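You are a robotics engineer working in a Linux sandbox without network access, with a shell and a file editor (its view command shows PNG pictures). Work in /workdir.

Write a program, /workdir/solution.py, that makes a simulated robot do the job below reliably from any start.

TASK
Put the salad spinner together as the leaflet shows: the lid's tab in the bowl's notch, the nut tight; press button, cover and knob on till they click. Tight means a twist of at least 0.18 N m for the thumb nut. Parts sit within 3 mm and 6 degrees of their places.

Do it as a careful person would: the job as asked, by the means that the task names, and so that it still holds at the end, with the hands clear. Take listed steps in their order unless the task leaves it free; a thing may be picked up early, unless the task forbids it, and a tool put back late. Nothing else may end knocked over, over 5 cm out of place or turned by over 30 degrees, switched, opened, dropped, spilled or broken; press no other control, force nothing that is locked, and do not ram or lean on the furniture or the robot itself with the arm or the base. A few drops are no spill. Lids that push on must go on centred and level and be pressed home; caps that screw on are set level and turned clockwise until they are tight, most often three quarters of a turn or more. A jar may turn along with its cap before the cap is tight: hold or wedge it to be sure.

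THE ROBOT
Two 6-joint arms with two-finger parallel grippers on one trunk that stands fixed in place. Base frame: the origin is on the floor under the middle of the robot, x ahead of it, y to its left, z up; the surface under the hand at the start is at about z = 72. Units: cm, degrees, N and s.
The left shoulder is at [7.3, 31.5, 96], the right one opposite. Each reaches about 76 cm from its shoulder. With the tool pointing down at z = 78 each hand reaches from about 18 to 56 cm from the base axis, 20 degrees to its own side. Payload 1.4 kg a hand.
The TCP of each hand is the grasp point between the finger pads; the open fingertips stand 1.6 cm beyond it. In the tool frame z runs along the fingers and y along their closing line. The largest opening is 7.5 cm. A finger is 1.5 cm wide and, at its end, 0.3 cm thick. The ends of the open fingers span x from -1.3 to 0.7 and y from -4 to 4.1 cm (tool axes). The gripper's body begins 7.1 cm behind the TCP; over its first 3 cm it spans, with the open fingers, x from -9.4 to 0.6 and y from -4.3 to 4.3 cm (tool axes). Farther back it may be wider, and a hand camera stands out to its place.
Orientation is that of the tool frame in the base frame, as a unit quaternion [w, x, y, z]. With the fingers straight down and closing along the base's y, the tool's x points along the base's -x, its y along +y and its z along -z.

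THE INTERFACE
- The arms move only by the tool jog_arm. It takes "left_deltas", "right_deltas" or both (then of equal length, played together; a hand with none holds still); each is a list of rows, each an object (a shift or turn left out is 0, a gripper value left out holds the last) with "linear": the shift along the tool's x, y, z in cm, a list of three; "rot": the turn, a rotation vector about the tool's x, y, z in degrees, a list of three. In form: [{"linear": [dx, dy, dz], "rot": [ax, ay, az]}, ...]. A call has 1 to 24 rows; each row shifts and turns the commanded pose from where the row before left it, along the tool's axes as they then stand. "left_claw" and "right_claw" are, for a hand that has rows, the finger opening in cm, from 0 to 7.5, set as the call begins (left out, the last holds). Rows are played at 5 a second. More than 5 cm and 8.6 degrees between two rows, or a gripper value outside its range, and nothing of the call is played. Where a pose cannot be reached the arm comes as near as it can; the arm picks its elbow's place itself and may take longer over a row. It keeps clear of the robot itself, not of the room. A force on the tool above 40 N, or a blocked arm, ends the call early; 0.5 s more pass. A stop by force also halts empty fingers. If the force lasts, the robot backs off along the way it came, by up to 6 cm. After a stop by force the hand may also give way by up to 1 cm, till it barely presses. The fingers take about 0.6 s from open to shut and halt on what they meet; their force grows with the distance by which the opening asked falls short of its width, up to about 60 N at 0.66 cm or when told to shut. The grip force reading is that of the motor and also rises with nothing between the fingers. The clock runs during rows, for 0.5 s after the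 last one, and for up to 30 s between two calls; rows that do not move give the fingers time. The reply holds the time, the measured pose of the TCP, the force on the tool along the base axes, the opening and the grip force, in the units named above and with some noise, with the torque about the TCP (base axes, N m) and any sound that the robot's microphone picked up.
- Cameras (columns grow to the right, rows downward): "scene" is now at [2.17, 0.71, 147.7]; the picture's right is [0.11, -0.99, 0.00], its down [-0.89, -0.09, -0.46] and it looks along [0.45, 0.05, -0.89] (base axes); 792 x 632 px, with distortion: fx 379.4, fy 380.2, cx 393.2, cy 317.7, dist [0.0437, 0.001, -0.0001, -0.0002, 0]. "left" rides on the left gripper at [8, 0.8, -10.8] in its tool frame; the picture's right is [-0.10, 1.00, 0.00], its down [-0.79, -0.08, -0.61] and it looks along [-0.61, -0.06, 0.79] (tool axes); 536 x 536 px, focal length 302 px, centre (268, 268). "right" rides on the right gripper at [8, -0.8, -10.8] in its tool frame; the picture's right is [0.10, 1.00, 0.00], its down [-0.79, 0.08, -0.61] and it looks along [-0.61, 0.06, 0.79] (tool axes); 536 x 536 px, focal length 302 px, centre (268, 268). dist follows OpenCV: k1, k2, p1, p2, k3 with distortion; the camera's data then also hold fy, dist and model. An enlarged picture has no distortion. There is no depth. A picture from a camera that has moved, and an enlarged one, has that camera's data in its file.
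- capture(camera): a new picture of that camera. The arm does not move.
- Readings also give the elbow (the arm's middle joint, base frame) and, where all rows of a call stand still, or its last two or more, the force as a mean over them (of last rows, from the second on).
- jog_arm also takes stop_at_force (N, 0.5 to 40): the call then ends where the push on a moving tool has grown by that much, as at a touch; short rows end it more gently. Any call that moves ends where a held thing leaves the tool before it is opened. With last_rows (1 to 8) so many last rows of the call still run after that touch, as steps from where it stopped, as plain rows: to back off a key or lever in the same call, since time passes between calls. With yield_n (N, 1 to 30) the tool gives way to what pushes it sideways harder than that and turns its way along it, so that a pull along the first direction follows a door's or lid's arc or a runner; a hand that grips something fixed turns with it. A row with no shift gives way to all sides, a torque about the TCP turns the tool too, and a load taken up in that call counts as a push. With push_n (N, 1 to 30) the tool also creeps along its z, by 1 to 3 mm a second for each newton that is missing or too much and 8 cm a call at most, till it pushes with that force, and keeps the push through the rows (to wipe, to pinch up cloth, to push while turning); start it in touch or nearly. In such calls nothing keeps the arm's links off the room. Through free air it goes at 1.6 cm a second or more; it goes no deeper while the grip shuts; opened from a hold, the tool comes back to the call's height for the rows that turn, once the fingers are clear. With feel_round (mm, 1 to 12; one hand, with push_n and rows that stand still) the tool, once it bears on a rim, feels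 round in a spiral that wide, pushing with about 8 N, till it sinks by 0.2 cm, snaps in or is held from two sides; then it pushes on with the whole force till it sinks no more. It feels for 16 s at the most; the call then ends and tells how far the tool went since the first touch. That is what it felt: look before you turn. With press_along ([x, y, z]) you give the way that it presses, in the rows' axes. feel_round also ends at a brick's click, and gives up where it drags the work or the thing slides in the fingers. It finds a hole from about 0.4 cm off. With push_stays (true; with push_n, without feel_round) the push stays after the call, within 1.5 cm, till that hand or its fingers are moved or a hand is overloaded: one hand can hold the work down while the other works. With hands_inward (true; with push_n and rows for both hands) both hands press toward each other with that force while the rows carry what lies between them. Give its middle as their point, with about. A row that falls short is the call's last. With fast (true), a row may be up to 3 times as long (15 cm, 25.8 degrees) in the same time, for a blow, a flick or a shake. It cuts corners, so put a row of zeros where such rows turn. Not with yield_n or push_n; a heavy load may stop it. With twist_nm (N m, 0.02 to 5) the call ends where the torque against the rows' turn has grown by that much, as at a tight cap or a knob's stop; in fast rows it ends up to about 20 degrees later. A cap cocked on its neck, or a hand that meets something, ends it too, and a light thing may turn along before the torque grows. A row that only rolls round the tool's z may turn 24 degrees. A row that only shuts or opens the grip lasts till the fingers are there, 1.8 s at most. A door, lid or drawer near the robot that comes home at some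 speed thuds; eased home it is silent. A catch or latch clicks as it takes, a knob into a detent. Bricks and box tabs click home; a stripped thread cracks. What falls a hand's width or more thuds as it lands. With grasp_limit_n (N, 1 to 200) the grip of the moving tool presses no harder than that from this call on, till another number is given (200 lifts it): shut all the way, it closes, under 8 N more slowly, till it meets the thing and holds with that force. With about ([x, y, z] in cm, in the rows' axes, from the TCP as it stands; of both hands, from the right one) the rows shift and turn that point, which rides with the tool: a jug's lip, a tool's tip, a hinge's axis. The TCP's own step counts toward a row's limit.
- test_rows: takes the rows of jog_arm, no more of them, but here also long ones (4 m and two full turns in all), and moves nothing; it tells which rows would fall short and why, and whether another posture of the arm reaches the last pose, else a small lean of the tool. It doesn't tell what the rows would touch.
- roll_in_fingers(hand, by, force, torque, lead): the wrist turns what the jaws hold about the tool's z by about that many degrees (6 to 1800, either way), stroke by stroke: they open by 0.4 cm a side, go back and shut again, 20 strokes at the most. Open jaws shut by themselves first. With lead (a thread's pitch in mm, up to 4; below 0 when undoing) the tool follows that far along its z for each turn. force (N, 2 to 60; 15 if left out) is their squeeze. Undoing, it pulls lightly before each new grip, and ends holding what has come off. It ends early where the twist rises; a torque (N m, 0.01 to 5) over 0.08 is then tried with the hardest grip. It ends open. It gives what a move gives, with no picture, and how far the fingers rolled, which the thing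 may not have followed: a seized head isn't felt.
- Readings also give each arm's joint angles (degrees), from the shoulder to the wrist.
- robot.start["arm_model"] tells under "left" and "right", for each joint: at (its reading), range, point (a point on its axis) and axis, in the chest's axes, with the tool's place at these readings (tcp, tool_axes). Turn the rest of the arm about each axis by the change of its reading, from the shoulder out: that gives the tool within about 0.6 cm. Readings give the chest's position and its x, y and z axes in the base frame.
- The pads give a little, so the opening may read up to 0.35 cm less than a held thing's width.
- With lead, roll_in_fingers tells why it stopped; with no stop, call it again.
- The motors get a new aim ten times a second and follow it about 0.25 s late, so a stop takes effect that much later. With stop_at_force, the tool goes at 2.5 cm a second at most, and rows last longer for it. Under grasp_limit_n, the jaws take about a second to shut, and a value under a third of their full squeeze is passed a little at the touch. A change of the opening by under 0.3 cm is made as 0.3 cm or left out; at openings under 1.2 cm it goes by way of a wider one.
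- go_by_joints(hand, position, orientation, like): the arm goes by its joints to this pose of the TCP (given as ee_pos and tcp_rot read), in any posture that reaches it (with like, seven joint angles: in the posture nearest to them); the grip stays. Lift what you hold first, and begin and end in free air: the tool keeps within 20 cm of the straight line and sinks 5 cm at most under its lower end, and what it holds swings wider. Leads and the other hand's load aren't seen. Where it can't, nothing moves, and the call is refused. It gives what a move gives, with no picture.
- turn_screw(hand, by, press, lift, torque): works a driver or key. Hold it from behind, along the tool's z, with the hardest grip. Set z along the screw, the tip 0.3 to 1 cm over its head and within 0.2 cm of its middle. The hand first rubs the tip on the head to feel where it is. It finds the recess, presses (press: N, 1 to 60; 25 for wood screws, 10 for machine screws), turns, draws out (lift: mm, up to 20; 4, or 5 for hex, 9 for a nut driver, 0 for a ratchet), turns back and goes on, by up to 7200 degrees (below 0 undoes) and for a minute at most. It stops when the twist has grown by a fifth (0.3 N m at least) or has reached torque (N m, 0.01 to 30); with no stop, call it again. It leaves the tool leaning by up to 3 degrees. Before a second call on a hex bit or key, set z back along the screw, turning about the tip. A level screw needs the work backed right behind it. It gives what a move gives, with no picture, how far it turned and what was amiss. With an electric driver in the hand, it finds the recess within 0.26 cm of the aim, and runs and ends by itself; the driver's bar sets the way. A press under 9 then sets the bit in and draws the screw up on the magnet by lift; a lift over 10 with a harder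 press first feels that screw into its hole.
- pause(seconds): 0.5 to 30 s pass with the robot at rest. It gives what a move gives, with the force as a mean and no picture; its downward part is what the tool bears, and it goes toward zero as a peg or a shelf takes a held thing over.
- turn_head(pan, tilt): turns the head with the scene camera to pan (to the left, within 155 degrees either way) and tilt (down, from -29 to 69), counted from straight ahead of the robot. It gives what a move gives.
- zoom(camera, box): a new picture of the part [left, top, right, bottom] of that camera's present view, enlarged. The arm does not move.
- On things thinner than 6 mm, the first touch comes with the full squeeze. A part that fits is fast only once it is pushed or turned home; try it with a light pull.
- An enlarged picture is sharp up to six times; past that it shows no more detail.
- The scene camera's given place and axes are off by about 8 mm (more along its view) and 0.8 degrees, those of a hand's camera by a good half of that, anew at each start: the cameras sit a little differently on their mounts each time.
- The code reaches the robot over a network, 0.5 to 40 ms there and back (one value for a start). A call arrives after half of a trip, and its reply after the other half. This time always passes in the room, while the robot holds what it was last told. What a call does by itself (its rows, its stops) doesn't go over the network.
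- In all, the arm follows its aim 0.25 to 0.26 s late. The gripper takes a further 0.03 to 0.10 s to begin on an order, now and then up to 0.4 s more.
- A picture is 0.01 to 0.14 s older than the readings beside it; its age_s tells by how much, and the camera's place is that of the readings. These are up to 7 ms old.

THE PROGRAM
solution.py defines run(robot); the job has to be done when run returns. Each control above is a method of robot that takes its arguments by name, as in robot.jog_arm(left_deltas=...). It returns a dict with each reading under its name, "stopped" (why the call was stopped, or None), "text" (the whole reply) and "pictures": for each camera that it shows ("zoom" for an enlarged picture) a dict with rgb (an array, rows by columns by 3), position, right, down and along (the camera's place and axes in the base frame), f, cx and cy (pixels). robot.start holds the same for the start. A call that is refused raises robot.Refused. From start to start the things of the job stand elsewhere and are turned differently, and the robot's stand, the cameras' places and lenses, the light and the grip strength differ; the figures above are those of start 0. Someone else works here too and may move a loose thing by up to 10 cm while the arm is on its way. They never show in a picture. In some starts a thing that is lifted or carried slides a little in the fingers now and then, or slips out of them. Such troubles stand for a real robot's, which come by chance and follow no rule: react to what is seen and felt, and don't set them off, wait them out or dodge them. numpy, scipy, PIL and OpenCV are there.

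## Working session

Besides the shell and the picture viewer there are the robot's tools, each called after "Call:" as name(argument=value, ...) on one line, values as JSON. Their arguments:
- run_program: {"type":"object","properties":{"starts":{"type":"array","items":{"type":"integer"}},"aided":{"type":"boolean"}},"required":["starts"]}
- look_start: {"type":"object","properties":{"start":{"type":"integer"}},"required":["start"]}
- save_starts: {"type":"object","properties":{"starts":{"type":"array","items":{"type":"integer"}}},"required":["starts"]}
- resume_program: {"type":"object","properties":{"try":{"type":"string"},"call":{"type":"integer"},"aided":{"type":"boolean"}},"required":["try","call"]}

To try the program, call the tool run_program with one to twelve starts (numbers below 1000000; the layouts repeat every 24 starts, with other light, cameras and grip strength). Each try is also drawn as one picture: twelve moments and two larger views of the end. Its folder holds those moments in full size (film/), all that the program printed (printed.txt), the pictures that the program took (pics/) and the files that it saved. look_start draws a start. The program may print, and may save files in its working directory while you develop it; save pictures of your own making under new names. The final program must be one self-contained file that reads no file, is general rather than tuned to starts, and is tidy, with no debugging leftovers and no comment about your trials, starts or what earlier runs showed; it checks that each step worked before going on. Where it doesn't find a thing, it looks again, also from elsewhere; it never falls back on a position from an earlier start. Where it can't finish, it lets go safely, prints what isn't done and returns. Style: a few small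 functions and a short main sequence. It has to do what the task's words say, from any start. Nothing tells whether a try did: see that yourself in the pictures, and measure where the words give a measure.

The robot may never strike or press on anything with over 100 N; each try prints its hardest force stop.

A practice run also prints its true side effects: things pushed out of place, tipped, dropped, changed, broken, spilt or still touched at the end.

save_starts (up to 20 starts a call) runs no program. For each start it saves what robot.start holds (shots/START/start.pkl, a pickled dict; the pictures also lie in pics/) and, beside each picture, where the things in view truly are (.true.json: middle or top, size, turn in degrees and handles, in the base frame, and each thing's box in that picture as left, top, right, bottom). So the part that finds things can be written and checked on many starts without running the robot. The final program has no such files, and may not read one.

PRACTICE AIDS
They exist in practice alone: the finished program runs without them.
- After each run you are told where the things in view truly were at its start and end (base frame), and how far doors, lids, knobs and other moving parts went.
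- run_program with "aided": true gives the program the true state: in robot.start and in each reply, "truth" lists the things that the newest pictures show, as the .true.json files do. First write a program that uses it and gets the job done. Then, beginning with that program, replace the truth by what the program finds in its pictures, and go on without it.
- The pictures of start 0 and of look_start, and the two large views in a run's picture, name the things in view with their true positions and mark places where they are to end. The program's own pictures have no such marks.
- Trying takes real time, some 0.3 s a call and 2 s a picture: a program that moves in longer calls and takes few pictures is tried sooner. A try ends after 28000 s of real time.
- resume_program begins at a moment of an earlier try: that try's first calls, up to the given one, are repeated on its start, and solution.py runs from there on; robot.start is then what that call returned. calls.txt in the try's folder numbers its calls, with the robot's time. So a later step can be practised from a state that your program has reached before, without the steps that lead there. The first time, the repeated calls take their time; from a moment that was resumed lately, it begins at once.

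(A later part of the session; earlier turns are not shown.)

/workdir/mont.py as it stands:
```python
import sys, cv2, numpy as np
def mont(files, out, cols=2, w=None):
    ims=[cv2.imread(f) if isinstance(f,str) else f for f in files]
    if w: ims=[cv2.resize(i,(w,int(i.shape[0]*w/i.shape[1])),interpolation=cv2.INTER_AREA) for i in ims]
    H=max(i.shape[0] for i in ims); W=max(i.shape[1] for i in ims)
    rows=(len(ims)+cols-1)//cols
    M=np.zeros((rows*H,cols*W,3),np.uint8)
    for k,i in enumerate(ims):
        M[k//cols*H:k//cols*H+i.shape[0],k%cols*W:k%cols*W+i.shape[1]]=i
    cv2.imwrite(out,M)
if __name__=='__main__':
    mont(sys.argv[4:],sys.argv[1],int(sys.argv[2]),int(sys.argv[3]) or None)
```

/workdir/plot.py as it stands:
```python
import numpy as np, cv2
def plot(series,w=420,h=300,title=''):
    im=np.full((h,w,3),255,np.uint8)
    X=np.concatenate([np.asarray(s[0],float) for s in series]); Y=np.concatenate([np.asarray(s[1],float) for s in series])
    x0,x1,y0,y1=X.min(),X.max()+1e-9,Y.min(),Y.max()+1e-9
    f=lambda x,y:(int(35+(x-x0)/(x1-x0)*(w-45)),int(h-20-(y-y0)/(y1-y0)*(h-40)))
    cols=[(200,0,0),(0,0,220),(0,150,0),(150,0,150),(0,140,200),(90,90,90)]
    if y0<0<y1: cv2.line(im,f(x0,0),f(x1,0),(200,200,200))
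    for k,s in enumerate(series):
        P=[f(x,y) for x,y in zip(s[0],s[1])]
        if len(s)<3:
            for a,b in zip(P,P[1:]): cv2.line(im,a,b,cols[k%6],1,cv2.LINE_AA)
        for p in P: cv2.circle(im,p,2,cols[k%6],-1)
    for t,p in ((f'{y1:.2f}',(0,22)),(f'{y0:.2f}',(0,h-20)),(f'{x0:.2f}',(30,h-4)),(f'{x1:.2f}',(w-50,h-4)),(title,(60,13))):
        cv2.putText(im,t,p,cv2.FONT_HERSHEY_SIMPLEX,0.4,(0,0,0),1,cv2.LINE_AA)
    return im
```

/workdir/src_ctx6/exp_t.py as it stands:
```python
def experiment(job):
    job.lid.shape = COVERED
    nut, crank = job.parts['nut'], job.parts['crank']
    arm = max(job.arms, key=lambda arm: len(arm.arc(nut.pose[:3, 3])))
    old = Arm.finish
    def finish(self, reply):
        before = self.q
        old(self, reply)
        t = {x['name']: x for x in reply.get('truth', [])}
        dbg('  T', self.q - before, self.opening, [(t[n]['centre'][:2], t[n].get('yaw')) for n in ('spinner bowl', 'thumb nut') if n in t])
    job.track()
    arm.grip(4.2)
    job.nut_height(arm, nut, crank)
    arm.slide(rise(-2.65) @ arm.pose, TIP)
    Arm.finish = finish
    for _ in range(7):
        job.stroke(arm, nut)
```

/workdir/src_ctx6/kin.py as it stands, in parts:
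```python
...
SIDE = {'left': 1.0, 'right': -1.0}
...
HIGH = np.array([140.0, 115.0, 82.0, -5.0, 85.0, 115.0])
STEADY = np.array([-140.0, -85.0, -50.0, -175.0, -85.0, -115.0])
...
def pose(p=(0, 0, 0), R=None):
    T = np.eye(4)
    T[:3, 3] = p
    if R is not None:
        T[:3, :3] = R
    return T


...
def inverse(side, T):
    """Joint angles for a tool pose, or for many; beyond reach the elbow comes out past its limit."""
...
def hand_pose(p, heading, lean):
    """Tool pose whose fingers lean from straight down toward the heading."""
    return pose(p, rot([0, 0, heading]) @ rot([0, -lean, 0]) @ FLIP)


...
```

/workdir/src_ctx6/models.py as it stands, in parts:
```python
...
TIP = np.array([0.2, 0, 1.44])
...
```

```bash
cd /workdir && cat src/vis.py src/survey.py
```

```text
# ---------------------------------------------------------------- shapes and edge fitting

class Shape:
    """Solids given as lofts (rings x points x 3, bottom up, anticlockwise), with their edges.

    A loft that ends on its first ring is a hoop; any other is capped."""

    def __init__(self, *lofts):
        self.lofts = lofts
        ends, normals, triangles = [], [], []
        for loft in lofts:
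            hoop = np.allclose(loft[0], loft[-1])
            caps = loft[[-2, 1]] if hoop else loft[[0, -1]] * 0 + loft[[0, -1]].mean(1, keepdims=True)
            a = np.concatenate([caps[:1], loft, caps[1:]])
            b = np.roll(a, -1, axis=1)
            n = unit(np.cross(b[1:] - a[:-1], a[1:] - b[:-1]))
            ends += [np.stack([a[1:-1], b[1:-1]], 2), np.stack([a[1:-2], a[2:-1]], 2)]
            normals += [np.stack([n[:-1], n[1:]], 2), np.stack([np.roll(n, 1, axis=1), n], 2)[1:-1]]
            triangles += [np.stack([a[1:-1], b[1:-1], b[2:]], 2), np.stack([a[:-2], b[1:-1], a[1:-1]], 2)]
        self.ends = np.concatenate([e.reshape(-1, 2, 3) for e in ends])
        self.normals = np.concatenate([n.reshape(-1, 2, 3) for n in normals])
        self.triangles = np.concatenate([t.reshape(-1, 3, 3) for t in triangles])
        self.sharp = (self.normals[:, 0] * self.normals[:, 1]).sum(1) < 0.82
        self.points = np.concatenate([loft.reshape(-1, 3) for loft in lofts])
        self.middle = (self.points.min(0) + self.points.max(0)) / 2
        self.radius = np.linalg.norm(self.points - self.middle, axis=1).max()


def loft(*rings, at=(0, 0)):
    """Rings are pairs of a flat outline and its height."""
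    return np.array([np.c_[np.add(outline, at), np.full(len(outline), z)] for outline, z in rings])


def circle(radius, n=40):
    a = np.arange(n) * 2 * np.pi / n
    return np.reshape(radius, (-1, 1)) * np.c_[np.cos(a), np.sin(a)]


def lathe(*profile, at=(0, 0), n=40):
    return loft(*[(circle(r, n), z) for r, z in profile], at=at)


def hoop(inner, outer, bottom, top, at=(0, 0), n=72):
    return lathe((inner, bottom), (outer, bottom), (outer, top), (inner, top), (inner, bottom), at=at, n=n)


def prism(outline, bottom, top, at=(0, 0)):
    return loft((outline, bottom), (outline, top), at=at)


def oblong(length, width, corner=0.0):
    signs = np.array([[1, 1], [-1, 1], [-1, -1], [1, -1]])
    centres = signs * [length / 2 - corner, width / 2 - corner]
    if not corner:
        return centres
    arcs = circle(corner, 24)
    return np.concatenate([c + np.roll(arcs, -6 * k, axis=0)[:7] for k, c in enumerate(centres)])


def cog(teeth, flank, phase=0.0):
    """Outline of a gear; the flank lists (radius, half width) from root to tip."""
    half = [(r, np.arcsin(w / r)) for r, w in flank]
    tooth = np.array([(r, -a) for r, a in half] + half[::-1])
    a = (np.arange(teeth)[:, None] * 2 * np.pi / teeth + tooth[:, 1] + np.radians(phase)).ravel()
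    return np.tile(tooth[:, 0], teeth)[:, None] * np.c_[np.cos(a), np.sin(a)]


class View:
    """A picture without distortion, and the pose of its camera."""

    def __init__(self, picture, camera=None):
        self.rgb = np.ascontiguousarray(picture['rgb'])
        self.f, self.centre = picture['f'], np.array([picture['cx'], picture['cy']]) - 0.5
        self.size = np.array(self.rgb.shape[1::-1])
        self.camera = camera_pose(picture) if camera is None else camera
        self.eye = self.camera[:3, 3]
        self.smooth = cv2.GaussianBlur(self.rgb.astype(np.float32), (0, 0), 0.8)

    def moved(self, T):
        self.camera = T @ self.camera
        self.eye = self.camera[:3, 3]
        return self

    def project(self, points):
        p = (points - self.eye) @ self.camera[:3, :3]
        depth = np.maximum(p[..., 2], 0.5)
        return p[..., :2] / depth[..., None] * self.f + self.centre, depth

    def ray(self, pixel):
        return unit(self.camera[:3, :3] @ np.r_[(pixel - self.centre) / self.f, 1])

    def at_height(self, pixel, z):
        ray = self.ray(pixel)
        return self.eye + ray * (z - self.eye[2]) / min(ray[2], -0.02)

    def sample(self, pixels):
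        xy = pixels.astype(np.float32)
        return cv2.remap(self.smooth, xy[..., 0], xy[..., 1], cv2.INTER_LINEAR, borderMode=cv2.BORDER_REPLICATE)


def camera_pose(picture):
    axes = np.array([picture['right'], picture['down'], picture['along']], float).T
    return pose(picture['position'], Rotation.from_matrix(axes).as_matrix())


def cross2(a, b):
    return a[..., 0] * b[..., 1] - a[..., 1] * b[..., 0]


def hidden(view, points, triangles):
    """Which points lie behind any of the triangles."""
    uv, depth = view.project(points)
    corners, depths = view.project(triangles)
    area = cross2(corners[:, 1] - corners[:, 0], corners[:, 2] - corners[:, 0])
    corners, depths, area = corners[area < -1e-6], depths[area < -1e-6], area[area < -1e-6]
    low, high = corners.min(1), corners.max(1)
    u, v = uv[:, :1], uv[:, 1:]
    i, j = np.nonzero((u >= low[:, 0]) & (u <= high[:, 0]) & (v >= low[:, 1]) & (v <= high[:, 1]))
    d = corners[j] - uv[i, None]
    share = cross2(d[:, [1, 2, 0]], d[:, [2, 0, 1]]) / area[j, None]
    covered = (share >= 0).all(1) & ((share / depths[j]).sum(1) * (depth[i] - 0.02) > 1)
    return np.bincount(i[covered], minlength=len(points)) > 0


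def outline(view, shape, T, blockers=(), count=700):
    """Points of the shape's creases and contours that the view shows, and their directions."""
    eye = apply(inv(T), view.eye)
    facing = (shape.normals * (eye - shape.ends[:, :1])).sum(2) > 0
    edges = np.nonzero((facing[:, 0] != facing[:, 1]) | (shape.sharp & facing.any(1)))[0]
    uv = view.project(apply(T, shape.ends[edges]))[0]
    near = ((uv.max(1) > 0) & (uv.min(1) < view.size)).all(1)
    length = np.minimum(np.linalg.norm(uv[:, 1] - uv[:, 0], axis=1), 400) * near + 1e-9
    total = np.cumsum(length)
    steps = np.arange(0.5, count) * total[-1] / count
    k = np.searchsorted(total, steps)
    edges, share = edges[k], (total[k] - steps) / length[k]
    along = shape.ends[edges, 1] - shape.ends[edges, 0]
    points = shape.ends[edges, 0] + along * share[:, None]
    lifted = apply(T, points + 0.012 * unit(shape.normals[edges].sum(1)))
    uv = view.project(lifted)[0]
    seen = ((uv > 3) & (uv < view.size - 4)).all(1)
    for body, place in [*blockers, (shape, T)]:
        seen[seen] = ~hidden(view, lifted[seen], apply(place, body.triangles))
    return points[seen], unit(along[seen])


def edge_offsets(view, points, along, reach):
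    """For each point: the edge's normal in the picture, the way to the likeliest edge, its clarity."""
    uv = view.project(points)[0]
    tangent = unit(view.project(points + 0.01 * along)[0] - uv)
    normal = tangent[:, ::-1] * [1, -1]
    step = max(0.7, reach / 10)
    way = np.arange(-int(2.5 * reach / step) - 3, int(2.5 * reach / step) + 4) * step
    line = uv[:, None] + way[:, None] * normal[:, None]
    sides = [view.sample(line + k * (1.5 + step) * tangent[:, None]) for k in (-1, 0, 1)]
    colour = sum(sides) / 3
    rise = np.linalg.norm(colour[:, 2:] - colour[:, :-2], axis=2) / (2 * step) ** 0.6
    slant = np.linalg.norm(sides[2] - sides[0], axis=2)[:, 2:-2] / (2 * step) ** 0.6
    before, peak, after = rise[:, :-2], rise[:, 1:-1], rise[:, 2:]
    contrast = np.maximum(peak - 0.4 * slant, 0) / (1.2 + 0.012 * colour[:, 2:-2].mean(2))
    clarity = contrast ** 2 / (contrast ** 2 + 1) * ((peak > before) & (peak >= after))
    way = way[2:-2] + 0.5 * step * (after - before) / np.maximum(2 * peak - before - after, 1e-6)
    best = np.argmax(clarity * np.exp(-0.5 * (way / reach) ** 2), axis=1)
    rows = np.arange(len(uv))
    return normal, np.where(clarity[rows, best] > 0, way[rows, best], 0), clarity[rows, best]


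def pixel_slopes(view, points, normal, pivot):
    """How far the points move along their normals for a shift, and a turn about the pivot."""
    p = (points - view.eye) @ view.camera[:3, :3]
    g = np.c_[normal, -(normal * p[:, :2]).sum(1) / p[:, 2]] * (view.f / p[:, 2:]) @ view.camera[:3, :3].T
    return np.c_[g, np.cross(points - pivot, g) * np.radians(1)]


def nudged(T, step, pivot):
    return pose(pivot + step[:3], rot(step[3:])) @ pose(-pivot) @ T


def fit(view, shape, T, blockers=(), reach=(12, 6, 3, 1.5), doubt=(1.0, 10.0), count=700):
    """Draw the pose onto the picture's edges. Gives the share of edges that match, and the pose.

    The doubt (cm and degrees, or one for each base axis) tells how far the first pose may be off."""
    stiffness = np.repeat(1 / np.square(doubt), 6 // len(doubt))
    gone, score = np.zeros(6), 0.0
    for span in reach:
        local, along = outline(view, shape, T, blockers, count)
        if len(local) < 12:
            return 0.0, T
        for _ in range(3):
            points, pivot = apply(T, local), apply(T, shape.middle)
            normal, way, clarity = edge_offsets(view, points, along @ T[:3, :3].T, span)
            slopes, step = pixel_slopes(view, points, normal, pivot), np.zeros(6)
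            for scale in (span, 0.6 * span, 0.35 * span):
                weight = clarity / (1 + ((way - slopes @ step) / scale) ** 2) ** 2 / (2 * span) ** 2
                step = np.linalg.solve(slopes.T @ (slopes * weight[:, None]) + np.diag(stiffness),
                                       slopes.T @ (weight * way) - stiffness * gone)
            T, gone = nudged(T, step, pivot), gone + step
        score = np.mean(clarity * np.exp(-0.5 * ((way - slopes @ step) / (0.6 * span)) ** 2))
    return float(score), T


def edge_maps(view, shrink, liking=None):
    """Clarity of edges in a shrunken picture, one spread map for each of eight directions."""
    small = cv2.resize(view.smooth, None, fx=1 / shrink, fy=1 / shrink, interpolation=cv2.INTER_AREA)
    gx, gy = cv2.Sobel(small, -1, 1, 0) / 4, cv2.Sobel(small, -1, 0, 1) / 4
    xx, yy, xy = (gx * gx).sum(2), (gy * gy).sum(2), (gx * gy).sum(2)
    clarity = (xx + yy) / (xx + yy + (3 + 0.08 * small.mean(2)) ** 2)
    if liking is not None:
        clarity *= cv2.dilate(cv2.resize(liking.astype(np.float32), small.shape[1::-1]), np.ones((3, 3)))
    angle = np.arctan2(2 * xy, xx - yy)
    maps = [clarity * np.maximum(np.cos(angle - k * np.pi / 4), 0) ** 2 for k in range(8)]
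    return np.array([cv2.GaussianBlur(cv2.dilate(m.astype(np.float32), np.ones((3, 3))), (0, 0), 1.0) for m in maps])


def search(view, shape, guesses, slack, liking=None, blockers=(), keep=5, doubt=(1.5, 15.0)):
    """Slide each guess up to slack (cm) across the picture, and fit the best. Gives (score, pose), best first."""
    depth = view.project(apply(guesses[0], shape.middle))[1]
    shrink = max(1.5, shape.radius * view.f / depth / 30)
    span = int(slack * view.f / depth / shrink) + 1
    maps = np.pad(edge_maps(view, shrink, liking), ((0, 0), (span, span + 2), (span, span + 2)))
    windows = np.lib.stride_tricks.sliding_window_view(maps, (2 * span + 1, 2 * span + 1), axis=(1, 2))
    found = []
    for T in guesses:
        local, along = outline(view, shape, T, blockers, 160)
        if len(local) < 10:
            continue
        points = apply(T, local)
        uv = view.project(points)[0]
        way = view.project(points + 0.01 * along @ T[:3, :3].T)[0] - uv
        direction = np.round(np.arctan2(way[:, 0], -way[:, 1]) * 8 / np.pi).astype(int) % 8
        u, v = (uv / shrink).astype(int).T
        scores = windows[direction, v, u].mean(0)
        down, right = np.array(np.unravel_index(scores.argmax(), scores.shape)) - span
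        found.append((scores.max(), pose(view.camera[:3, :2] @ [right, down] * shrink * depth / view.f) @ T))
    found.sort(key=first, reverse=True)
    reach = np.geomspace(2.5 * shrink, 1.8, 4)
    fits = [fit(view, shape, T, blockers, reach, doubt, 350) for _, T in found[:keep]]
    return sorted(fits, key=first, reverse=True)


# ---------------------------------------------------------------- finding the parts

def likeness(view, colour):
    """Which pixels of the view have this colour."""
    hsv = cv2.cvtColor(view.smooth / 255, cv2.COLOR_RGB2HSV) * [0.5, 255, 1]
    hsv[..., 0] = (hsv[..., 0] + 20) % 180 - 20
    hsv[..., 2] /= np.median(hsv[..., 2])
    low, high = np.transpose(COLOURS[colour])
    return ((hsv > low) & (hsv < high)).all(2)


def silhouette(view, shape, T):
    mask = np.zeros(view.rgb.shape[:2], np.uint8)
    for corners in np.clip(view.project(apply(T, shape.triangles))[0], -3000, 3000).round().astype(np.int32):
        cv2.fillConvexPoly(mask, corners, 1)
    return mask


def blobs(view, part, known):
    """Places on the table with a patch of the part's colour and size, likeliest first."""
    if part.name == 'bowl':
        guesses = [pose([x, y, TABLE]) for x in (40, 52, 64) for y in range(-48, 49, 12)]
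        fits = search(view, part.shape, guesses, 7, keep=8, doubt=(1.0, 0.5))
        return [view.at_height(view.project(apply(T, part.shape.middle))[0], TABLE + part.shape.middle[2]) for _, T in fits]
    if part.colour == 'white':
        mask = view.smooth.min(2) / np.median(view.smooth.max(2))
    else:
        mask = likeness(view, part.colour).astype(np.float32)
    for other in known:
        if other.colour == part.colour:
            mask[cv2.dilate(silhouette(view, other.shape, other.pose), np.ones((5, 5))) > 0] = np.median(mask)
    core, around, height = part.blob
    x, y = np.mgrid[15:90:0.3, -78:78:0.3]
    grid = np.dstack([x, y, np.full_like(x, TABLE + height)])
    uv = view.project(grid)[0].astype(np.float32)
    plan = cv2.GaussianBlur(cv2.remap(mask, uv[..., 0], uv[..., 1], cv2.INTER_LINEAR), (0, 0), core / 0.6)
    ring = [np.roll(plan, shift, (0, 1)) for shift in circle(around / 0.3, 12).round().astype(int)]
    response = (plan - np.sort(ring, axis=0)[-3]) * (x > 23) * (x < (78 if part.big else 71))
    peaks = (response >= cv2.dilate(response, np.ones((int(around * 4) | 1,) * 2))) & (response > 0.08)
    return grid[peaks][np.argsort(-response[peaks])]


def resting(part, attitude, x, y, floor):
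    """The part's pose, so turned, with its middle over (x, y) and its lowest point on the floor."""
    points, middle = apply(attitude, part.shape.points), apply(attitude, part.shape.middle)
    return pose([x - middle[0], y - middle[1], floor - points[:, 2].min()]) @ attitude


def overlap(view, part, T, liking, blockers):
    """How well the part's colour fills its silhouette and ends with it; 1 where colour tells nothing."""
    if part.big or part.colour == 'white':
        return 1.0
    inside = silhouette(view, part.shape, T)
    width = int(0.25 * view.f / view.project(T[:3, 3])[1]) + 2
    around = cv2.dilate(inside, np.ones((2 * width + 1,) * 2)) > 0
    for body, place in blockers:
        if body not in SHAPES.values():
            around &= silhouette(view, body, place) == 0
    inside, liking = (inside > 0) & around, liking & around
    return min(1.0, 0.25 + (inside & liking).sum() / max(1, (inside | liking).sum()))


def polish(view, shape, T, blockers, doubt):
    """Fit afresh from poses close by, since edges that lie close together are easily mistaken."""
    best = fit(view, shape, T, blockers, (3, 1.8), doubt)
    for _ in range(3):
        score, T = best
        pivot = apply(T, shape.middle)
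        depth = view.project(pivot)[1]
        size = min(0.03 * shape.radius + 0.04, 8 * depth / view.f)
        axes = np.array([*view.camera[:3, :2].T, unit(pivot - view.eye) * min(depth / shape.radius, 3 * doubt[0] / size)])
        shifts = np.r_[axes, -axes, 2 * axes[2:], -2 * axes[2:]] * size
        turns = np.r_[axes[:2], -axes[:2]] * min(np.degrees(1.5 * size / shape.radius), doubt[-2] if len(doubt) > 2 else doubt[1])
        for step in np.r_[np.c_[shifts, 0 * shifts], np.c_[0 * turns, turns]]:
            best = max(best, fit(view, shape, nudged(T, step, pivot), blockers, (4, 2.5, 1.8), doubt, 400), key=first)
        if best[0] < score + 0.02:
            break
    return best


def match(view, part, guesses, slack, doubt, blockers=(), twins=True):
    """The best fit near any of the guesses, as (score, pose); edges and colour both count."""
    liking = None if part.big else likeness(view, part.colour)
    if part.name == 'crank':
        liking = 0.6 + 0.4 * liking
    fits = search(view, part.shape, guesses, slack, liking, blockers, 5 if part.big else 10, doubt)
    if not fits:
        return 0.0, guesses[0]
    T = max(fits, key=lambda item: item[0] * overlap(view, part, item[1], liking, blockers) * part.odds(item[1]))[1]
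    if part.name == 'bowl':
        T = mark_turn(view, T)
    score, T = polish(view, part.shape, T, blockers, doubt)
    if twins and part.name in TWINS:
        twins = [T @ turn(z=a) for a in TWINS[part.name]]
        score, T = max((fit(view, part.shape, P, blockers, (6, 3, 1.8), doubt, 1500) for P in twins), key=first)
    return score * overlap(view, part, T, liking, blockers), T


def mark_turn(view, T):
    """Turn the bowl's pose so that its mark lies on the green triangle under the notch."""
    green = cv2.GaussianBlur(likeness(view, 'green').astype(np.float32), (0, 0), 3)
    poses = [T @ turn(z=a) for a in range(0, 360, 2)]
    probes = [[0, -9.4, 8.4], [-1.5, -9.2, 7.6], [1.5, -9.2, 7.6], [0, -9.4, 9.6]]
    uv = view.project(np.array([apply(P, probes) for P in poses]))[0].astype(np.float32)
    seen = cv2.remap(green, uv[..., 0], uv[..., 1], cv2.INTER_LINEAR)
    return poses[np.argmax(seen[:, 0] - seen[:, 1:].max(1))]


def locate(view, part, spot, floors, doubt):
    """Fit the part, however it lies on one of the floors, to the patch of colour at the spot."""
    pixel, guesses = view.project(spot)[0], []
    for floor in floors:
        for attitude in part.attitudes():
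            level = apply(resting(part, attitude, 0, 0, floor), part.shape.middle)[2]
            guesses.append(resting(part, attitude, *view.at_height(pixel, level)[:2], floor))
    return match(view, part, guesses, min(4.0, 0.8 + 0.7 * part.shape.radius), doubt)
```

```bash
cd /workdir && cat src/debug.py build.py src/exp_t.py lg.sh show.py dev.py; ls runs | tail -20
```

```text
import pickle, time, base64, os, traceback
np.set_printoptions(precision=2, suppress=True, linewidth=220)
DBG = dict(level=LEVEL_VALUE, t=0.0, calls=0, views=[], moves=[], robot=None, t0=time.time(), stop=STOP_VALUE, log=open('log.txt', 'w'))


def dbg(*args, level=1):
    if level <= DBG['level']:
        print('%4d %4.0f' % (DBG['calls'], DBG['t']), *[('%.2f' % a if isinstance(a, float) else a) for a in args], flush=True, file=DBG['log'])


def dbg_pose(T):
    return '(%.2f %.2f %.2f t%.1f y%.1f)' % (*T[:3, 3], tilt(T), yaw_of(T))


def dbg_reply(arm, reply):
    DBG['moves'].append(dict(call=DBG['calls'], side=arm.side, aim=inverse(arm.side, arm.aim), q=arm.q, load=arm.load and arm.load.name,
                             **{k[len(arm.side) + 1:]: v for k, v in reply.items() if k.startswith(arm.side + '_')}))


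def dbg_view(name, view, items, blockers=(), only=True):
    if not only:
        return
    small = view.rgb[:, :, ::-1].copy()
    for n, (sh, T) in enumerate(items):
        P, _ = outline(view, sh, T, [x for m, x in enumerate(items) if m != n] + list(blockers), 350)
        for u in view.project(apply(T, P))[0]:
            cv2.circle(small, (int(u[0] * 16), int(u[1] * 16)), 12, [(255, 0, 0), (255, 0, 255), (255, 255, 0), (0, 0, 255)][n % 4], -1, cv2.LINE_AA, 4)
    text = '%d %s' % (DBG['calls'], name)
    cv2.putText(small, text, (3, 18), 0, 0.6, (0, 0, 0), 3); cv2.putText(small, text, (3, 18), 0, 0.6, (255, 255, 255), 1)
    cv2.imwrite('v%04d_%s.jpg' % (DBG['calls'], name.split(':')[0].replace(' ', '_')), small, [1, 80])
    names = {id(s): n for n, s in SHAPES.items()}
    DBG['views'].append(dict(call=DBG['calls'], name=name, camera=view.camera, f=view.f, centre=view.centre, items=[(names.get(id(s)), T) for s, T in items],
                             blockers=[(names.get(id(s)), T) for s, T in blockers], arms=[(a.pose, a.opening, a.q) for a in DBG['job'].arms]))


def dbg_truth(*names):
    found = ['%s %s t%s y%s' % (t['name'].split()[-1], t['centre'], t.get('tilt'), t.get('yaw')) for t in DBG['robot'].last.get('truth', []) if any(n in t['name'] for n in names)]
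    if found:
        dbg('   TRUTH', ' | '.join(found))


class DbgRobot:
    def __init__(self, robot, start=None):
        self._r, self.start, self.Refused, self.last = robot, start or robot.start, robot.Refused, robot.start

    def __getattr__(self, name):
        f = getattr(self._r, name)

        def call(**kw):
            DBG['calls'] += 1
            r = self.last = f(**kw)
            DBG['t'] = r.get('t', DBG['t'])
            known = ('t:', 'left_', 'right_', 'chest', 'head pan', 'truth')
            extra = [l[:200] for l in r['text'].splitlines() if l.strip() and not l.startswith(known) and not any(w in l for w in ('joints allow', 'stops so far', 'of its own'))]
            if extra:
                dbg('   REPLY', name, extra)
            return r
        return call


def dbg_checkpoint(job, name, move=None):
    start = dict(DBG['robot'].start)
    start['pictures'] = {k: {**v, 'rgb': v['rgb'].shape} for k, v in start['pictures'].items()}
    start.pop('truth', None); start.pop('arm_model', None); start['text'] = ''
    simple = lambda o: {k: v for k, v in vars(o).items() if k not in ('robot', 'camera', 'reply', 'move', 'load') and isinstance(v, (np.ndarray, float, int, bool, str, type(None)))}
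    state = dict(start=start, calls=DBG['calls'], head=(job.head.pose, job.head.camera.f, job.head.camera.centre, job.head.camera.size), arms=[simple(a) for a in job.arms],
                 parts={n: dict(pose=p.pose, placed=p.placed, fast=p.fast, tight=p.tight) for n, p in job.parts.items()}, name=name,
                 move=move and (move.arm.load.name, move.arm.side, move.grip, move.width, move.goal, move.start, move.home))
    pickle.dump(state, open('ck_%s.pkl' % name.replace(' ', '_'), 'wb'))
    dbg('== checkpoint', name, 'real %.0f' % (time.time() - DBG['t0']), 'cpu %.0f' % time.process_time())
    if name.replace(' ', '_') == DBG['stop']:
        raise KeyboardInterrupt


def dbg_begin(job):
    DBG['job'] = job


def dbg_main(run_job):
    def run(robot):
        try:
            if RESUME_VALUE:
                state = pickle.loads(base64.b64decode(RESUME_VALUE))
                start = state['start']
                start['pictures'] = {k: {**v, 'rgb': np.zeros(v['rgb'], np.uint8)} for k, v in start['pictures'].items()}
                r = DBG['robot'] = DbgRobot(robot, start)
                DBG['calls'] = state['calls']
                job = Job(r)
                job.head = Head.__new__(Head)
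                job.head.camera = Camera(r, 'scene', start['pictures']['scene'])
                job.head.pose, job.head.camera.f, job.head.camera.centre, job.head.camera.size = state['head']
                for a, s in zip(job.arms, state['arms']):
                    vars(a).update(s)
                for n, s in state['parts'].items():
                    vars(job.parts[n]).update(s)
                DBG['job'] = job
                job.bowl.placed = True
                job.move = None
                if state.get('move'):
                    n, side, grip, width, goal, start, home = state['move']
                    arm = job.arms[side == 'right']
                    arm.load, job.move = job.parts[n], Move(0, arm, grip, width, start, goal, home)
                    arm.move = job.move
                    if 'experiment' not in globals():
                        job.put(arm.load, job.move) if home else job.lay(arm.load, arm, goal)
                        job.park(arm)
                        dbg_checkpoint(job, n)
                (experiment if 'experiment' in globals() else Job.assemble)(job)
            else:
                DBG['robot'] = DbgRobot(robot)
                run_job(DBG['robot'])
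        except KeyboardInterrupt:
            print('stopped early')
        except Exception:
            print(traceback.format_exc()[-300:]); dbg(traceback.format_exc())
        finally:
            pickle.dump(DBG['views'], open('views.pkl', 'wb'))
            pickle.dump(DBG['moves'], open('moves.pkl', 'wb'))
            print('real time %.0f s, cpu %.0f s, calls %d' % (time.time() - DBG['t0'], time.process_time(), DBG['calls']))
    return run


run = dbg_main(run)
"""python build.py [final] [level=N] [stop=NAME] [resume=RUN/ck_x.pkl] [exp=FILE]"""
import sys,re,base64,pickle,glob
opt=dict(a.split('=') if '=' in a else (a,1) for a in sys.argv[1:])
text=''.join(open(f'/workdir/src/{k}.py').read() for k in ('kin','vis','models','parts','survey','arm','plan','job'))
if 'final' in opt:
    text=''.join(l for l in text.splitlines(True) if not re.match(r'\s*dbg(_\w+)?\(',l))
    assert 'dbg' not in text
else:
    res=None
    if 'resume' in opt:
        run,name=opt['resume'].split('/'); f=glob.glob(f'/workdir/runs/{run}*/ck_{name}.pkl')[0]; raw=open(f,'rb').read(); res=base64.b64encode(raw).decode()
        print('resume try',f.split('/')[-2],'call',pickle.loads(raw)['calls'])
    if 'exp' in opt: text+='\n\n'+open(f'/workdir/src/{opt["exp"]}.py').read()
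    text+='\n\nRESUME_VALUE = %r\n'%res+open('/workdir/src/debug.py').read().replace('LEVEL_VALUE',str(opt.get('level',1))).replace('STOP_VALUE',repr(opt.get('stop')))
compile(text,'solution','exec'); open('/workdir/solution.py','w').write(text)
def experiment(job):
    job.lid.shape = COVERED
    old = Job.stroke
    plan = iter([(8, 1)] * 4 + [(12, 1)] * 5 + [(10, 2)] * 3 + [(10, 1)] * 40)
    def stroke(self, arm, nut):
        force, rate = next(plan)
        dbg('  STROKE', force, rate)
        return old(self, arm, nut, force, rate)
    Job.stroke = stroke
    job.assemble()
#!/bin/bash
# lg.sh RUN [from] [to] : condensed log
awk -v a=${2:-0} -v b=${3:-99999} '$1>=a && $1<=b' /workdir/runs/$1*/log.txt | grep -v "  step\|  lid \|  held \|    peck\|  watch " | cut -c1-${W:-170}
"""python show.py RUN pattern|from-to [cols] [size]: montage of annotated views"""
import sys,glob,cv2,re
from mont import mont
run=glob.glob(f'/workdir/runs/{sys.argv[1]}*')[0]; fs=[]
for pat in sys.argv[2].split(','):
    m=re.fullmatch(r'(\d+)(?:-(\d+))?',pat)
    fs+=[f for f in sorted(glob.glob(run+'/v*.jpg')) if (int(m[1])<=int(f.split('/')[-1][1:5])<=int(m[2] or m[1]) if m else pat in f.split('/')[-1])]
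cols=int(sys.argv[3]) if len(sys.argv)>3 else 4; size=int(sys.argv[4]) if len(sys.argv)>4 else 400
n=cols*(1600//size) if len(sys.argv)<6 else int(sys.argv[5])
if len(fs)>n: fs=[fs[round(i*(len(fs)-1)/(n-1))] for i in range(n)]
ims=[cv2.imread(f) for f in fs]; ims=[cv2.resize(i,None,fx=size/i.shape[1],fy=size/i.shape[1],interpolation=cv2.INTER_AREA) for i in ims]
ims=[cv2.copyMakeBorder(i,0,size-i.shape[0],0,0,0) for i in ims]
mont(ims,'/workdir/v/a.png',cols); print(len(fs))
import pickle,sys,glob,json,time,os
_src=lambda *n:exec(compile(''.join(open(f'/workdir/src/{k}.py').read() for k in n),'src','exec'),globals())
_src('kin','vis')
from mont import mont
from plot import plot
np.set_printoptions(precision=2,suppress=True,linewidth=200)
def draw(view,items,blockers=(),k=1.0,txt=None,flip=False,gain=1.0):
    im=cv2.resize(np.clip(view.rgb[:,:,::-1]*float(gain),0,255).astype(np.uint8),None,fx=k,fy=k,interpolation=cv2.INTER_CUBIC if k>1 else cv2.INTER_AREA)
    for n,(sh,T) in enumerate(items):
        P,_=outline(view,sh,T,[x for m,x in enumerate(items) if m!=n]+list(blockers),900)
        for u in (view.project(apply(T,P))[0]+0.5)*k-0.5: cv2.circle(im,(int(u[0]*16),int(u[1]*16)),10,[(255,0,0),(255,0,255),(255,255,0),(0,0,255)][n%4],-1,cv2.LINE_AA,4)
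    if flip: im=im[::-1,::-1].copy()
    if txt: cv2.putText(im,txt,(3,14),0,0.45,(0,0,0),3); cv2.putText(im,txt,(3,14),0,0.45,(255,255,255),1)
    return im
def surveys(): return {int(f.split('start')[1].split('/')[0]):pickle.load(open(f,'rb')) for f in sorted(glob.glob('/workdir/runs/01[012]_start*/log.pkl'))}

NAMES={'bowl':'spinner bowl','basket':'spinner basket','drive plate':'drive plate','lid':'spinner lid','bush':'bearing bush','small gear':'small gear','large gear':'large gear','button':'brake button','cover':'gear cover','crank':'crank arm','nut':'thumb nut','knob':'crank knob'}
ORI={'crank':(-2.6,0,-1.3),'lid':(0,0.2,-2.25),'drive plate':(0,0,-1.55)}
def true_poses(n,t):
    o=pose(ORI.get(n,(0,0,-t['size'][2]/2))); y=t.get('yaw',-90)
    if not t.get('tilt'): return [pose(t['centre'])@turn(z=y)@o]
    out=[]
    for a in range(0,360,15):
        R=turn(z=a)@turn(y=t['tilt']); b=np.arange(0,360,2.0)
        e=[abs(wrap(np.degrees(np.arctan2(*(R@turn(z=k))[1::-1,0]))-y)) for k in b]
        out.append(pose(t['centre'])@R@turn(z=b[np.argmin(e)])@o)
    return out
def load_run(run):
    """views of a run: dict call -> (View, record)"""
    d=glob.glob(f'/workdir/runs/{run}*')[0]; calls=[int(l.split()[0]) for l in open(d+'/calls.txt') if l.split()[-1]=='zoom']
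    pics=sorted(glob.glob(d+'/pics/*_zoom.png'),key=lambda f:int(f.split('/')[-1].split('_')[0])); m=dict(zip(calls[::-1],pics[::-1]))
    recs={r['call']:r for r in pickle.load(open(d+'/views.pkl','rb'))}
    def get(call):
        r=recs[call]; return View(dict(rgb=cv2.imread(m[call])[:,:,::-1],f=r['f'],cx=r['centre'][0]+0.5,cy=r['centre'][1]+0.5),r['camera']),r
    return recs,get
def state(run,name): return pickle.load(open(glob.glob(f'/workdir/runs/{run}*/ck_{name}.pkl')[0],'rb'))
def dp(T): return '(%.2f %.2f %.2f t%.1f y%.1f)' % (*T[:3, 3], tilt(T), yaw_of(T))
_src('models','parts','survey','arm','plan')
027_start1
028_start1
029_start1
030_start1
031_start1
032_start1
033_start1
034_start1
035_start1
036_start1
037_start1
038_start1
039_start1
040_start1
041_start1
042_start1
043_start1
044_start2
044_start3
045_start2
```

```bash
cd /workdir && cat > an30.py <<'EOF'
from dev import *
def dbg(*a,**k): pass
STEP=np.arange(120,-121,-2.0)
def arc(side,c,lean=45):
    path=inverse(side,np.array([hand_pose(c,h,lean)@pose(-TIP) for h in STEP]))
    ok=((path>STEADY+10)&(path<HIGH-10)).all(1)
    return STEP[ok],path[ok]
for y in (8,3,-2,-7,-12):
    c=np.array([55,y-3.456,87.3])
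    for side in SIDE:
      for lean in (45,50):
        h,p=arc(side,c,lean)
        if len(h): print(y,side,lean,'heading',h[0],h[-1],'q0',p[0],'mid',p[len(p)//2],'q1',p[-1])
    for side in SIDE:
        for ang in (45,135):
            pt=np.array([55+7.3*np.cos(np.radians(ang)),y+SIDE[side]*7.3*np.sin(np.radians(ang)),82.3])
            for lean in (35,45):
                h,p=arc(side,pt,lean)
                print('    hold',side,ang,lean,pt[:2],(h[0],h[-1]) if len(h) else None)
EOF
python an30.py; ls runs/045_start2 | head -30; ls runs/045_start2/film
```

```text
8 left 45 heading 32.0 -88.0 q0 [-36.7   53.87 -37.2  -36.64  41.21  61.13] mid [-27.34  34.54   0.57 -80.11  -0.47  -0.47] q1 [-18.13  54.88 -39.16 -34.71 -41.6  -62.6 ]
8 left 50 heading 36.0 -90.0 q0 [-38.4   55.82 -38.99 -34.59  47.55  66.52] mid [-27.32  32.14   7.88 -90.02  -0.52  -0.44] q1 [-16.56  54.82 -37.05 -36.53 -47.25 -65.17]
8 right 45 heading 76.0 -6.0 q0 [ 28.45  55.62 -38.57 -51.06  31.45  37.7 ] mid [ 35.41  45.14 -17.48 -72.65  -0.99  -0.99] q1 [ 41.96  55.86 -39.05 -50.61 -31.68 -38.1 ]
8 right 50 heading 82.0 -12.0 q0 [ 26.59  55.79 -36.85 -53.01  39.1   42.99] mid [ 35.45  41.91  -8.58 -83.32  -1.11  -0.93] q1 [ 43.82  56.08 -37.45 -52.44 -39.33 -43.43]
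    hold left 45 35 [60.16 13.16] (np.float64(32.0), np.float64(-66.0))
    hold left 45 45 [60.16 13.16] (np.float64(42.0), np.float64(-76.0))
    hold left 135 35 [49.84 13.16] (np.float64(70.0), np.float64(-112.0))
    hold left 135 45 [49.84 13.16] (np.float64(66.0), np.float64(-108.0))
    hold right 45 35 [60.16  2.84] None
    hold right 45 45 [60.16  2.84] (np.float64(58.0), np.float64(4.0))
    hold right 135 35 [49.84  2.84] (np.float64(96.0), np.float64(-22.0))
    hold right 135 45 [49.84  2.84] (np.float64(102.0), np.float64(-30.0))
3 left 45 heading 18.0 -82.0 q0 [-39.9   54.22 -36.89 -45.31  36.8   48.43] mid [-31.84  39.85  -8.31 -76.54  -0.12  -0.12] q1 [-23.8   54.43 -37.31 -44.91 -36.94 -48.76]
3 left 50 heading 24.0 -88.0 q0 [-41.77  56.21 -38.83 -43.45  44.31  55.  ] mid [-31.83  37.1   -0.32 -86.78  -0.13  -0.11] q1 [-21.93  56.49 -39.38 -42.91 -44.44 -55.38]
3 right 45 heading 84.0 -22.0 q0 [ 22.69  55.02 -38.68 -41.98  38.34  52.26] mid [ 31.3   38.81  -6.53 -77.27  -0.92  -0.92] q1 [ 39.5   55.16 -38.97 -41.7  -38.42 -52.48]
3 right 50 heading 88.0 -26.0 q0 [ 21.    55.64 -37.89 -42.72  44.84  56.56] mid [ 31.34  36.13   1.31 -87.42  -1.03  -0.86] q1 [ 41.19  55.81 -38.24 -42.37 -44.92 -56.8 ]
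    hold left 45 35 [60.16  8.16] (np.float64(16.0), np.float64(-60.0))
    hold left 45 45 [60.16  8.16] (np.float64(30.0), np.float64(-74.0))
    hold left 135 35 [49.84  8.16] (np.float64(60.0), np.float64(-114.0))
    hold left 135 45 [49.84  8.16] (np.float64(58.0), np.float64(-110.0))
    hold right 45 35 [60.16 -2.16] (np.float64(30.0), np.float64(24.0))
    hold right 45 45 [60.16 -2.16] (np.float64(70.0), np.float64(-14.0))
    hold right 135 35 [49.84 -2.16] (np.float64(106.0), np.float64(-40.0))
    hold right 135 45 [49.84 -2.16] (np.float64(108.0), np.float64(-42.0))
-2 left 45 heading 2.0 -74.0 q0 [-42.19  55.66 -38.38 -52.92  29.53  34.51] mid [-35.87  46.46 -19.81 -71.64  -0.09  -0.09] q1 [-29.56  55.79 -38.65 -52.67 -29.68 -34.74]
-2 left 50 heading 10.0 -82.0 q0 [-44.29  56.85 -38.72 -52.95  38.46  41.81] mid [-35.86  43.09 -10.64 -82.45  -0.1   -0.09] q1 [-27.46  57.03 -39.09 -52.6  -38.61 -42.07]
-2 right 45 heading 88.0 -34.0 q0 [ 17.16  54.25 -38.07 -34.34  41.91  63.84] mid [ 26.73  33.68   1.97 -80.65  -0.52  -0.52] q1 [ 36.01  53.53 -36.67 -35.73 -41.64 -62.77]
-2 right 50 heading 90.0 -38.0 q0 [ 15.58  54.38 -36.32 -35.8   47.55  66.56] mid [ 26.76  31.33   9.19 -90.51  -0.58  -0.49] q1 [ 37.7   55.71 -38.92 -33.19 -47.93 -68.37]
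    hold left 45 35 [60.16  3.16] (np.float64(-10.0), np.float64(-42.0))
    hold left 45 45 [60.16  3.16] (np.float64(18.0), np.float64(-70.0))
    hold left 135 35 [49.84  3.16] (np.float64(44.0), np.float64(-108.0))
    hold left 135 45 [49.84  3.16] (np.float64(46.0), np.float64(-108.0))
    hold right 45 35 [60.16 -7.16] (np.float64(56.0), np.float64(-12.0))
    hold right 45 45 [60.16 -7.16] (np.float64(74.0), np.float64(-28.0))
    hold right 135 35 [49.84 -7.16] (np.float64(112.0), np.float64(-58.0))
    hold right 135 45 [49.84 -7.16] (np.float64(110.0), np.float64(-56.0))
-7 left 45 heading -24.0 -54.0 q0 [-42.23  57.08 -39.56 -61.04  12.78  13.11] mid [-39.46  55.23 -35.79 -64.43  -0.38  -0.38] q1 [-37.04  56.82 -39.03 -61.51 -11.91 -12.17]
-7 left 50 heading -8.0 -70.0 q0 [-45.54  57.86 -39.04 -62.2   27.82  26.28] mid [-39.45  50.56 -24.03 -76.53  -0.42  -0.35] q1 [-33.73  57.28 -37.85 -63.29 -26.95 -25.25]
-7 right 45 heading 90.0 -46.0 q0 [ 11.56  53.98 -38.09 -27.22  43.85  73.87] mid [ 21.69  29.55   8.58 -83.12   0.22   0.22] q1 [ 31.91  53.48 -37.13 -28.17 -43.74 -73.15]
-7 right 50 heading 92.0 -48.0 q0 [  9.95  55.42 -38.84 -25.95  49.35  77.74] mid [ 21.68  27.39  15.41 -92.8    0.25   0.21] q1 [ 33.52  54.82 -37.69 -27.1  -49.26 -76.94]
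    hold left 45 35 [60.16 -1.84] None
    hold left 45 45 [60.16 -1.84] (np.float64(0.0), np.float64(-62.0))
    hold left 135 35 [49.84 -1.84] (np.float64(26.0), np.float64(-98.0))
    hold left 135 45 [49.84 -1.84] (np.float64(32.0), np.float64(-104.0))
    hold right 45 35 [ 60.16 -12.16] (np.float64(64.0), np.float64(-28.0))
    hold right 45 45 [ 60.16 -12.16] (np.float64(76.0), np.float64(-40.0))
    hold right 135 35 [ 49.84 -12.16] (np.float64(114.0), np.float64(-68.0))
    hold right 135 45 [ 49.84 -12.16] (np.float64(108.0), np.float64(-64.0))
-12 right 45 heading 90.0 -56.0 q0 [  5.85  53.78 -37.96 -21.64  44.7   81.76] mid [ 16.65  26.32  13.55 -84.87  -0.46  -0.46] q1 [ 27.19  52.84 -36.19 -23.4  -44.6  -80.42]
-12 right 50 heading 90.0 -58.0 q0 [  4.27  53.86 -36.1  -22.83  49.81  83.37] mid [ 16.68  24.3   20.13 -94.43  -0.52  -0.43] q1 [ 28.81  55.12 -38.46 -20.45 -49.89 -85.04]
    hold left 45 35 [60.16 -6.84] None
    hold left 45 45 [60.16 -6.84] None
    hold left 135 35 [49.84 -6.84] (np.float64(6.0), np.float64(-86.0))
    hold left 135 45 [49.84 -6.84] (np.float64(18.0), np.float64(-98.0))
    hold right 45 35 [ 60.16 -17.16] (np.float64(68.0), np.float64(-42.0))
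    hold right 45 45 [ 60.16 -17.16] (np.float64(76.0), np.float64(-50.0))
    hold right 135 35 [ 49.84 -17.16] (np.float64(110.0), np.float64(-76.0))
    hold right 135 45 [ 49.84 -17.16] (np.float64(104.0), np.float64(-72.0))
calls.txt
film
film.png
log.txt
moves.pkl
pics
printed.txt
solution.py
v0882_track_lid.jpg
v0887_nut.jpg
v0892_nut.jpg
v0904_nut.jpg
v0917_nut.jpg
v0929_nut.jpg
v0941_nut.jpg
v0954_nut.jpg
v0980_nut.jpg
v0993_nut.jpg
v1005_nut.jpg
v1031_nut.jpg
v1044_nut.jpg
v1057_nut.jpg
v1071_nut.jpg
v1086_nut.jpg
v1098_nut.jpg
v1111_nut.jpg
v1122_nut.jpg
v1135_nut.jpg
v1148_nut.jpg
v1161_nut.jpg
00_0s.png
01_47s.png
02_85s.png
03_145s.png
04_242s.png
05_375s.png
06_526s.png
07_723s.png
08_891s.png
09_1099s.png
10_1287s.png
11_1543s.png
```

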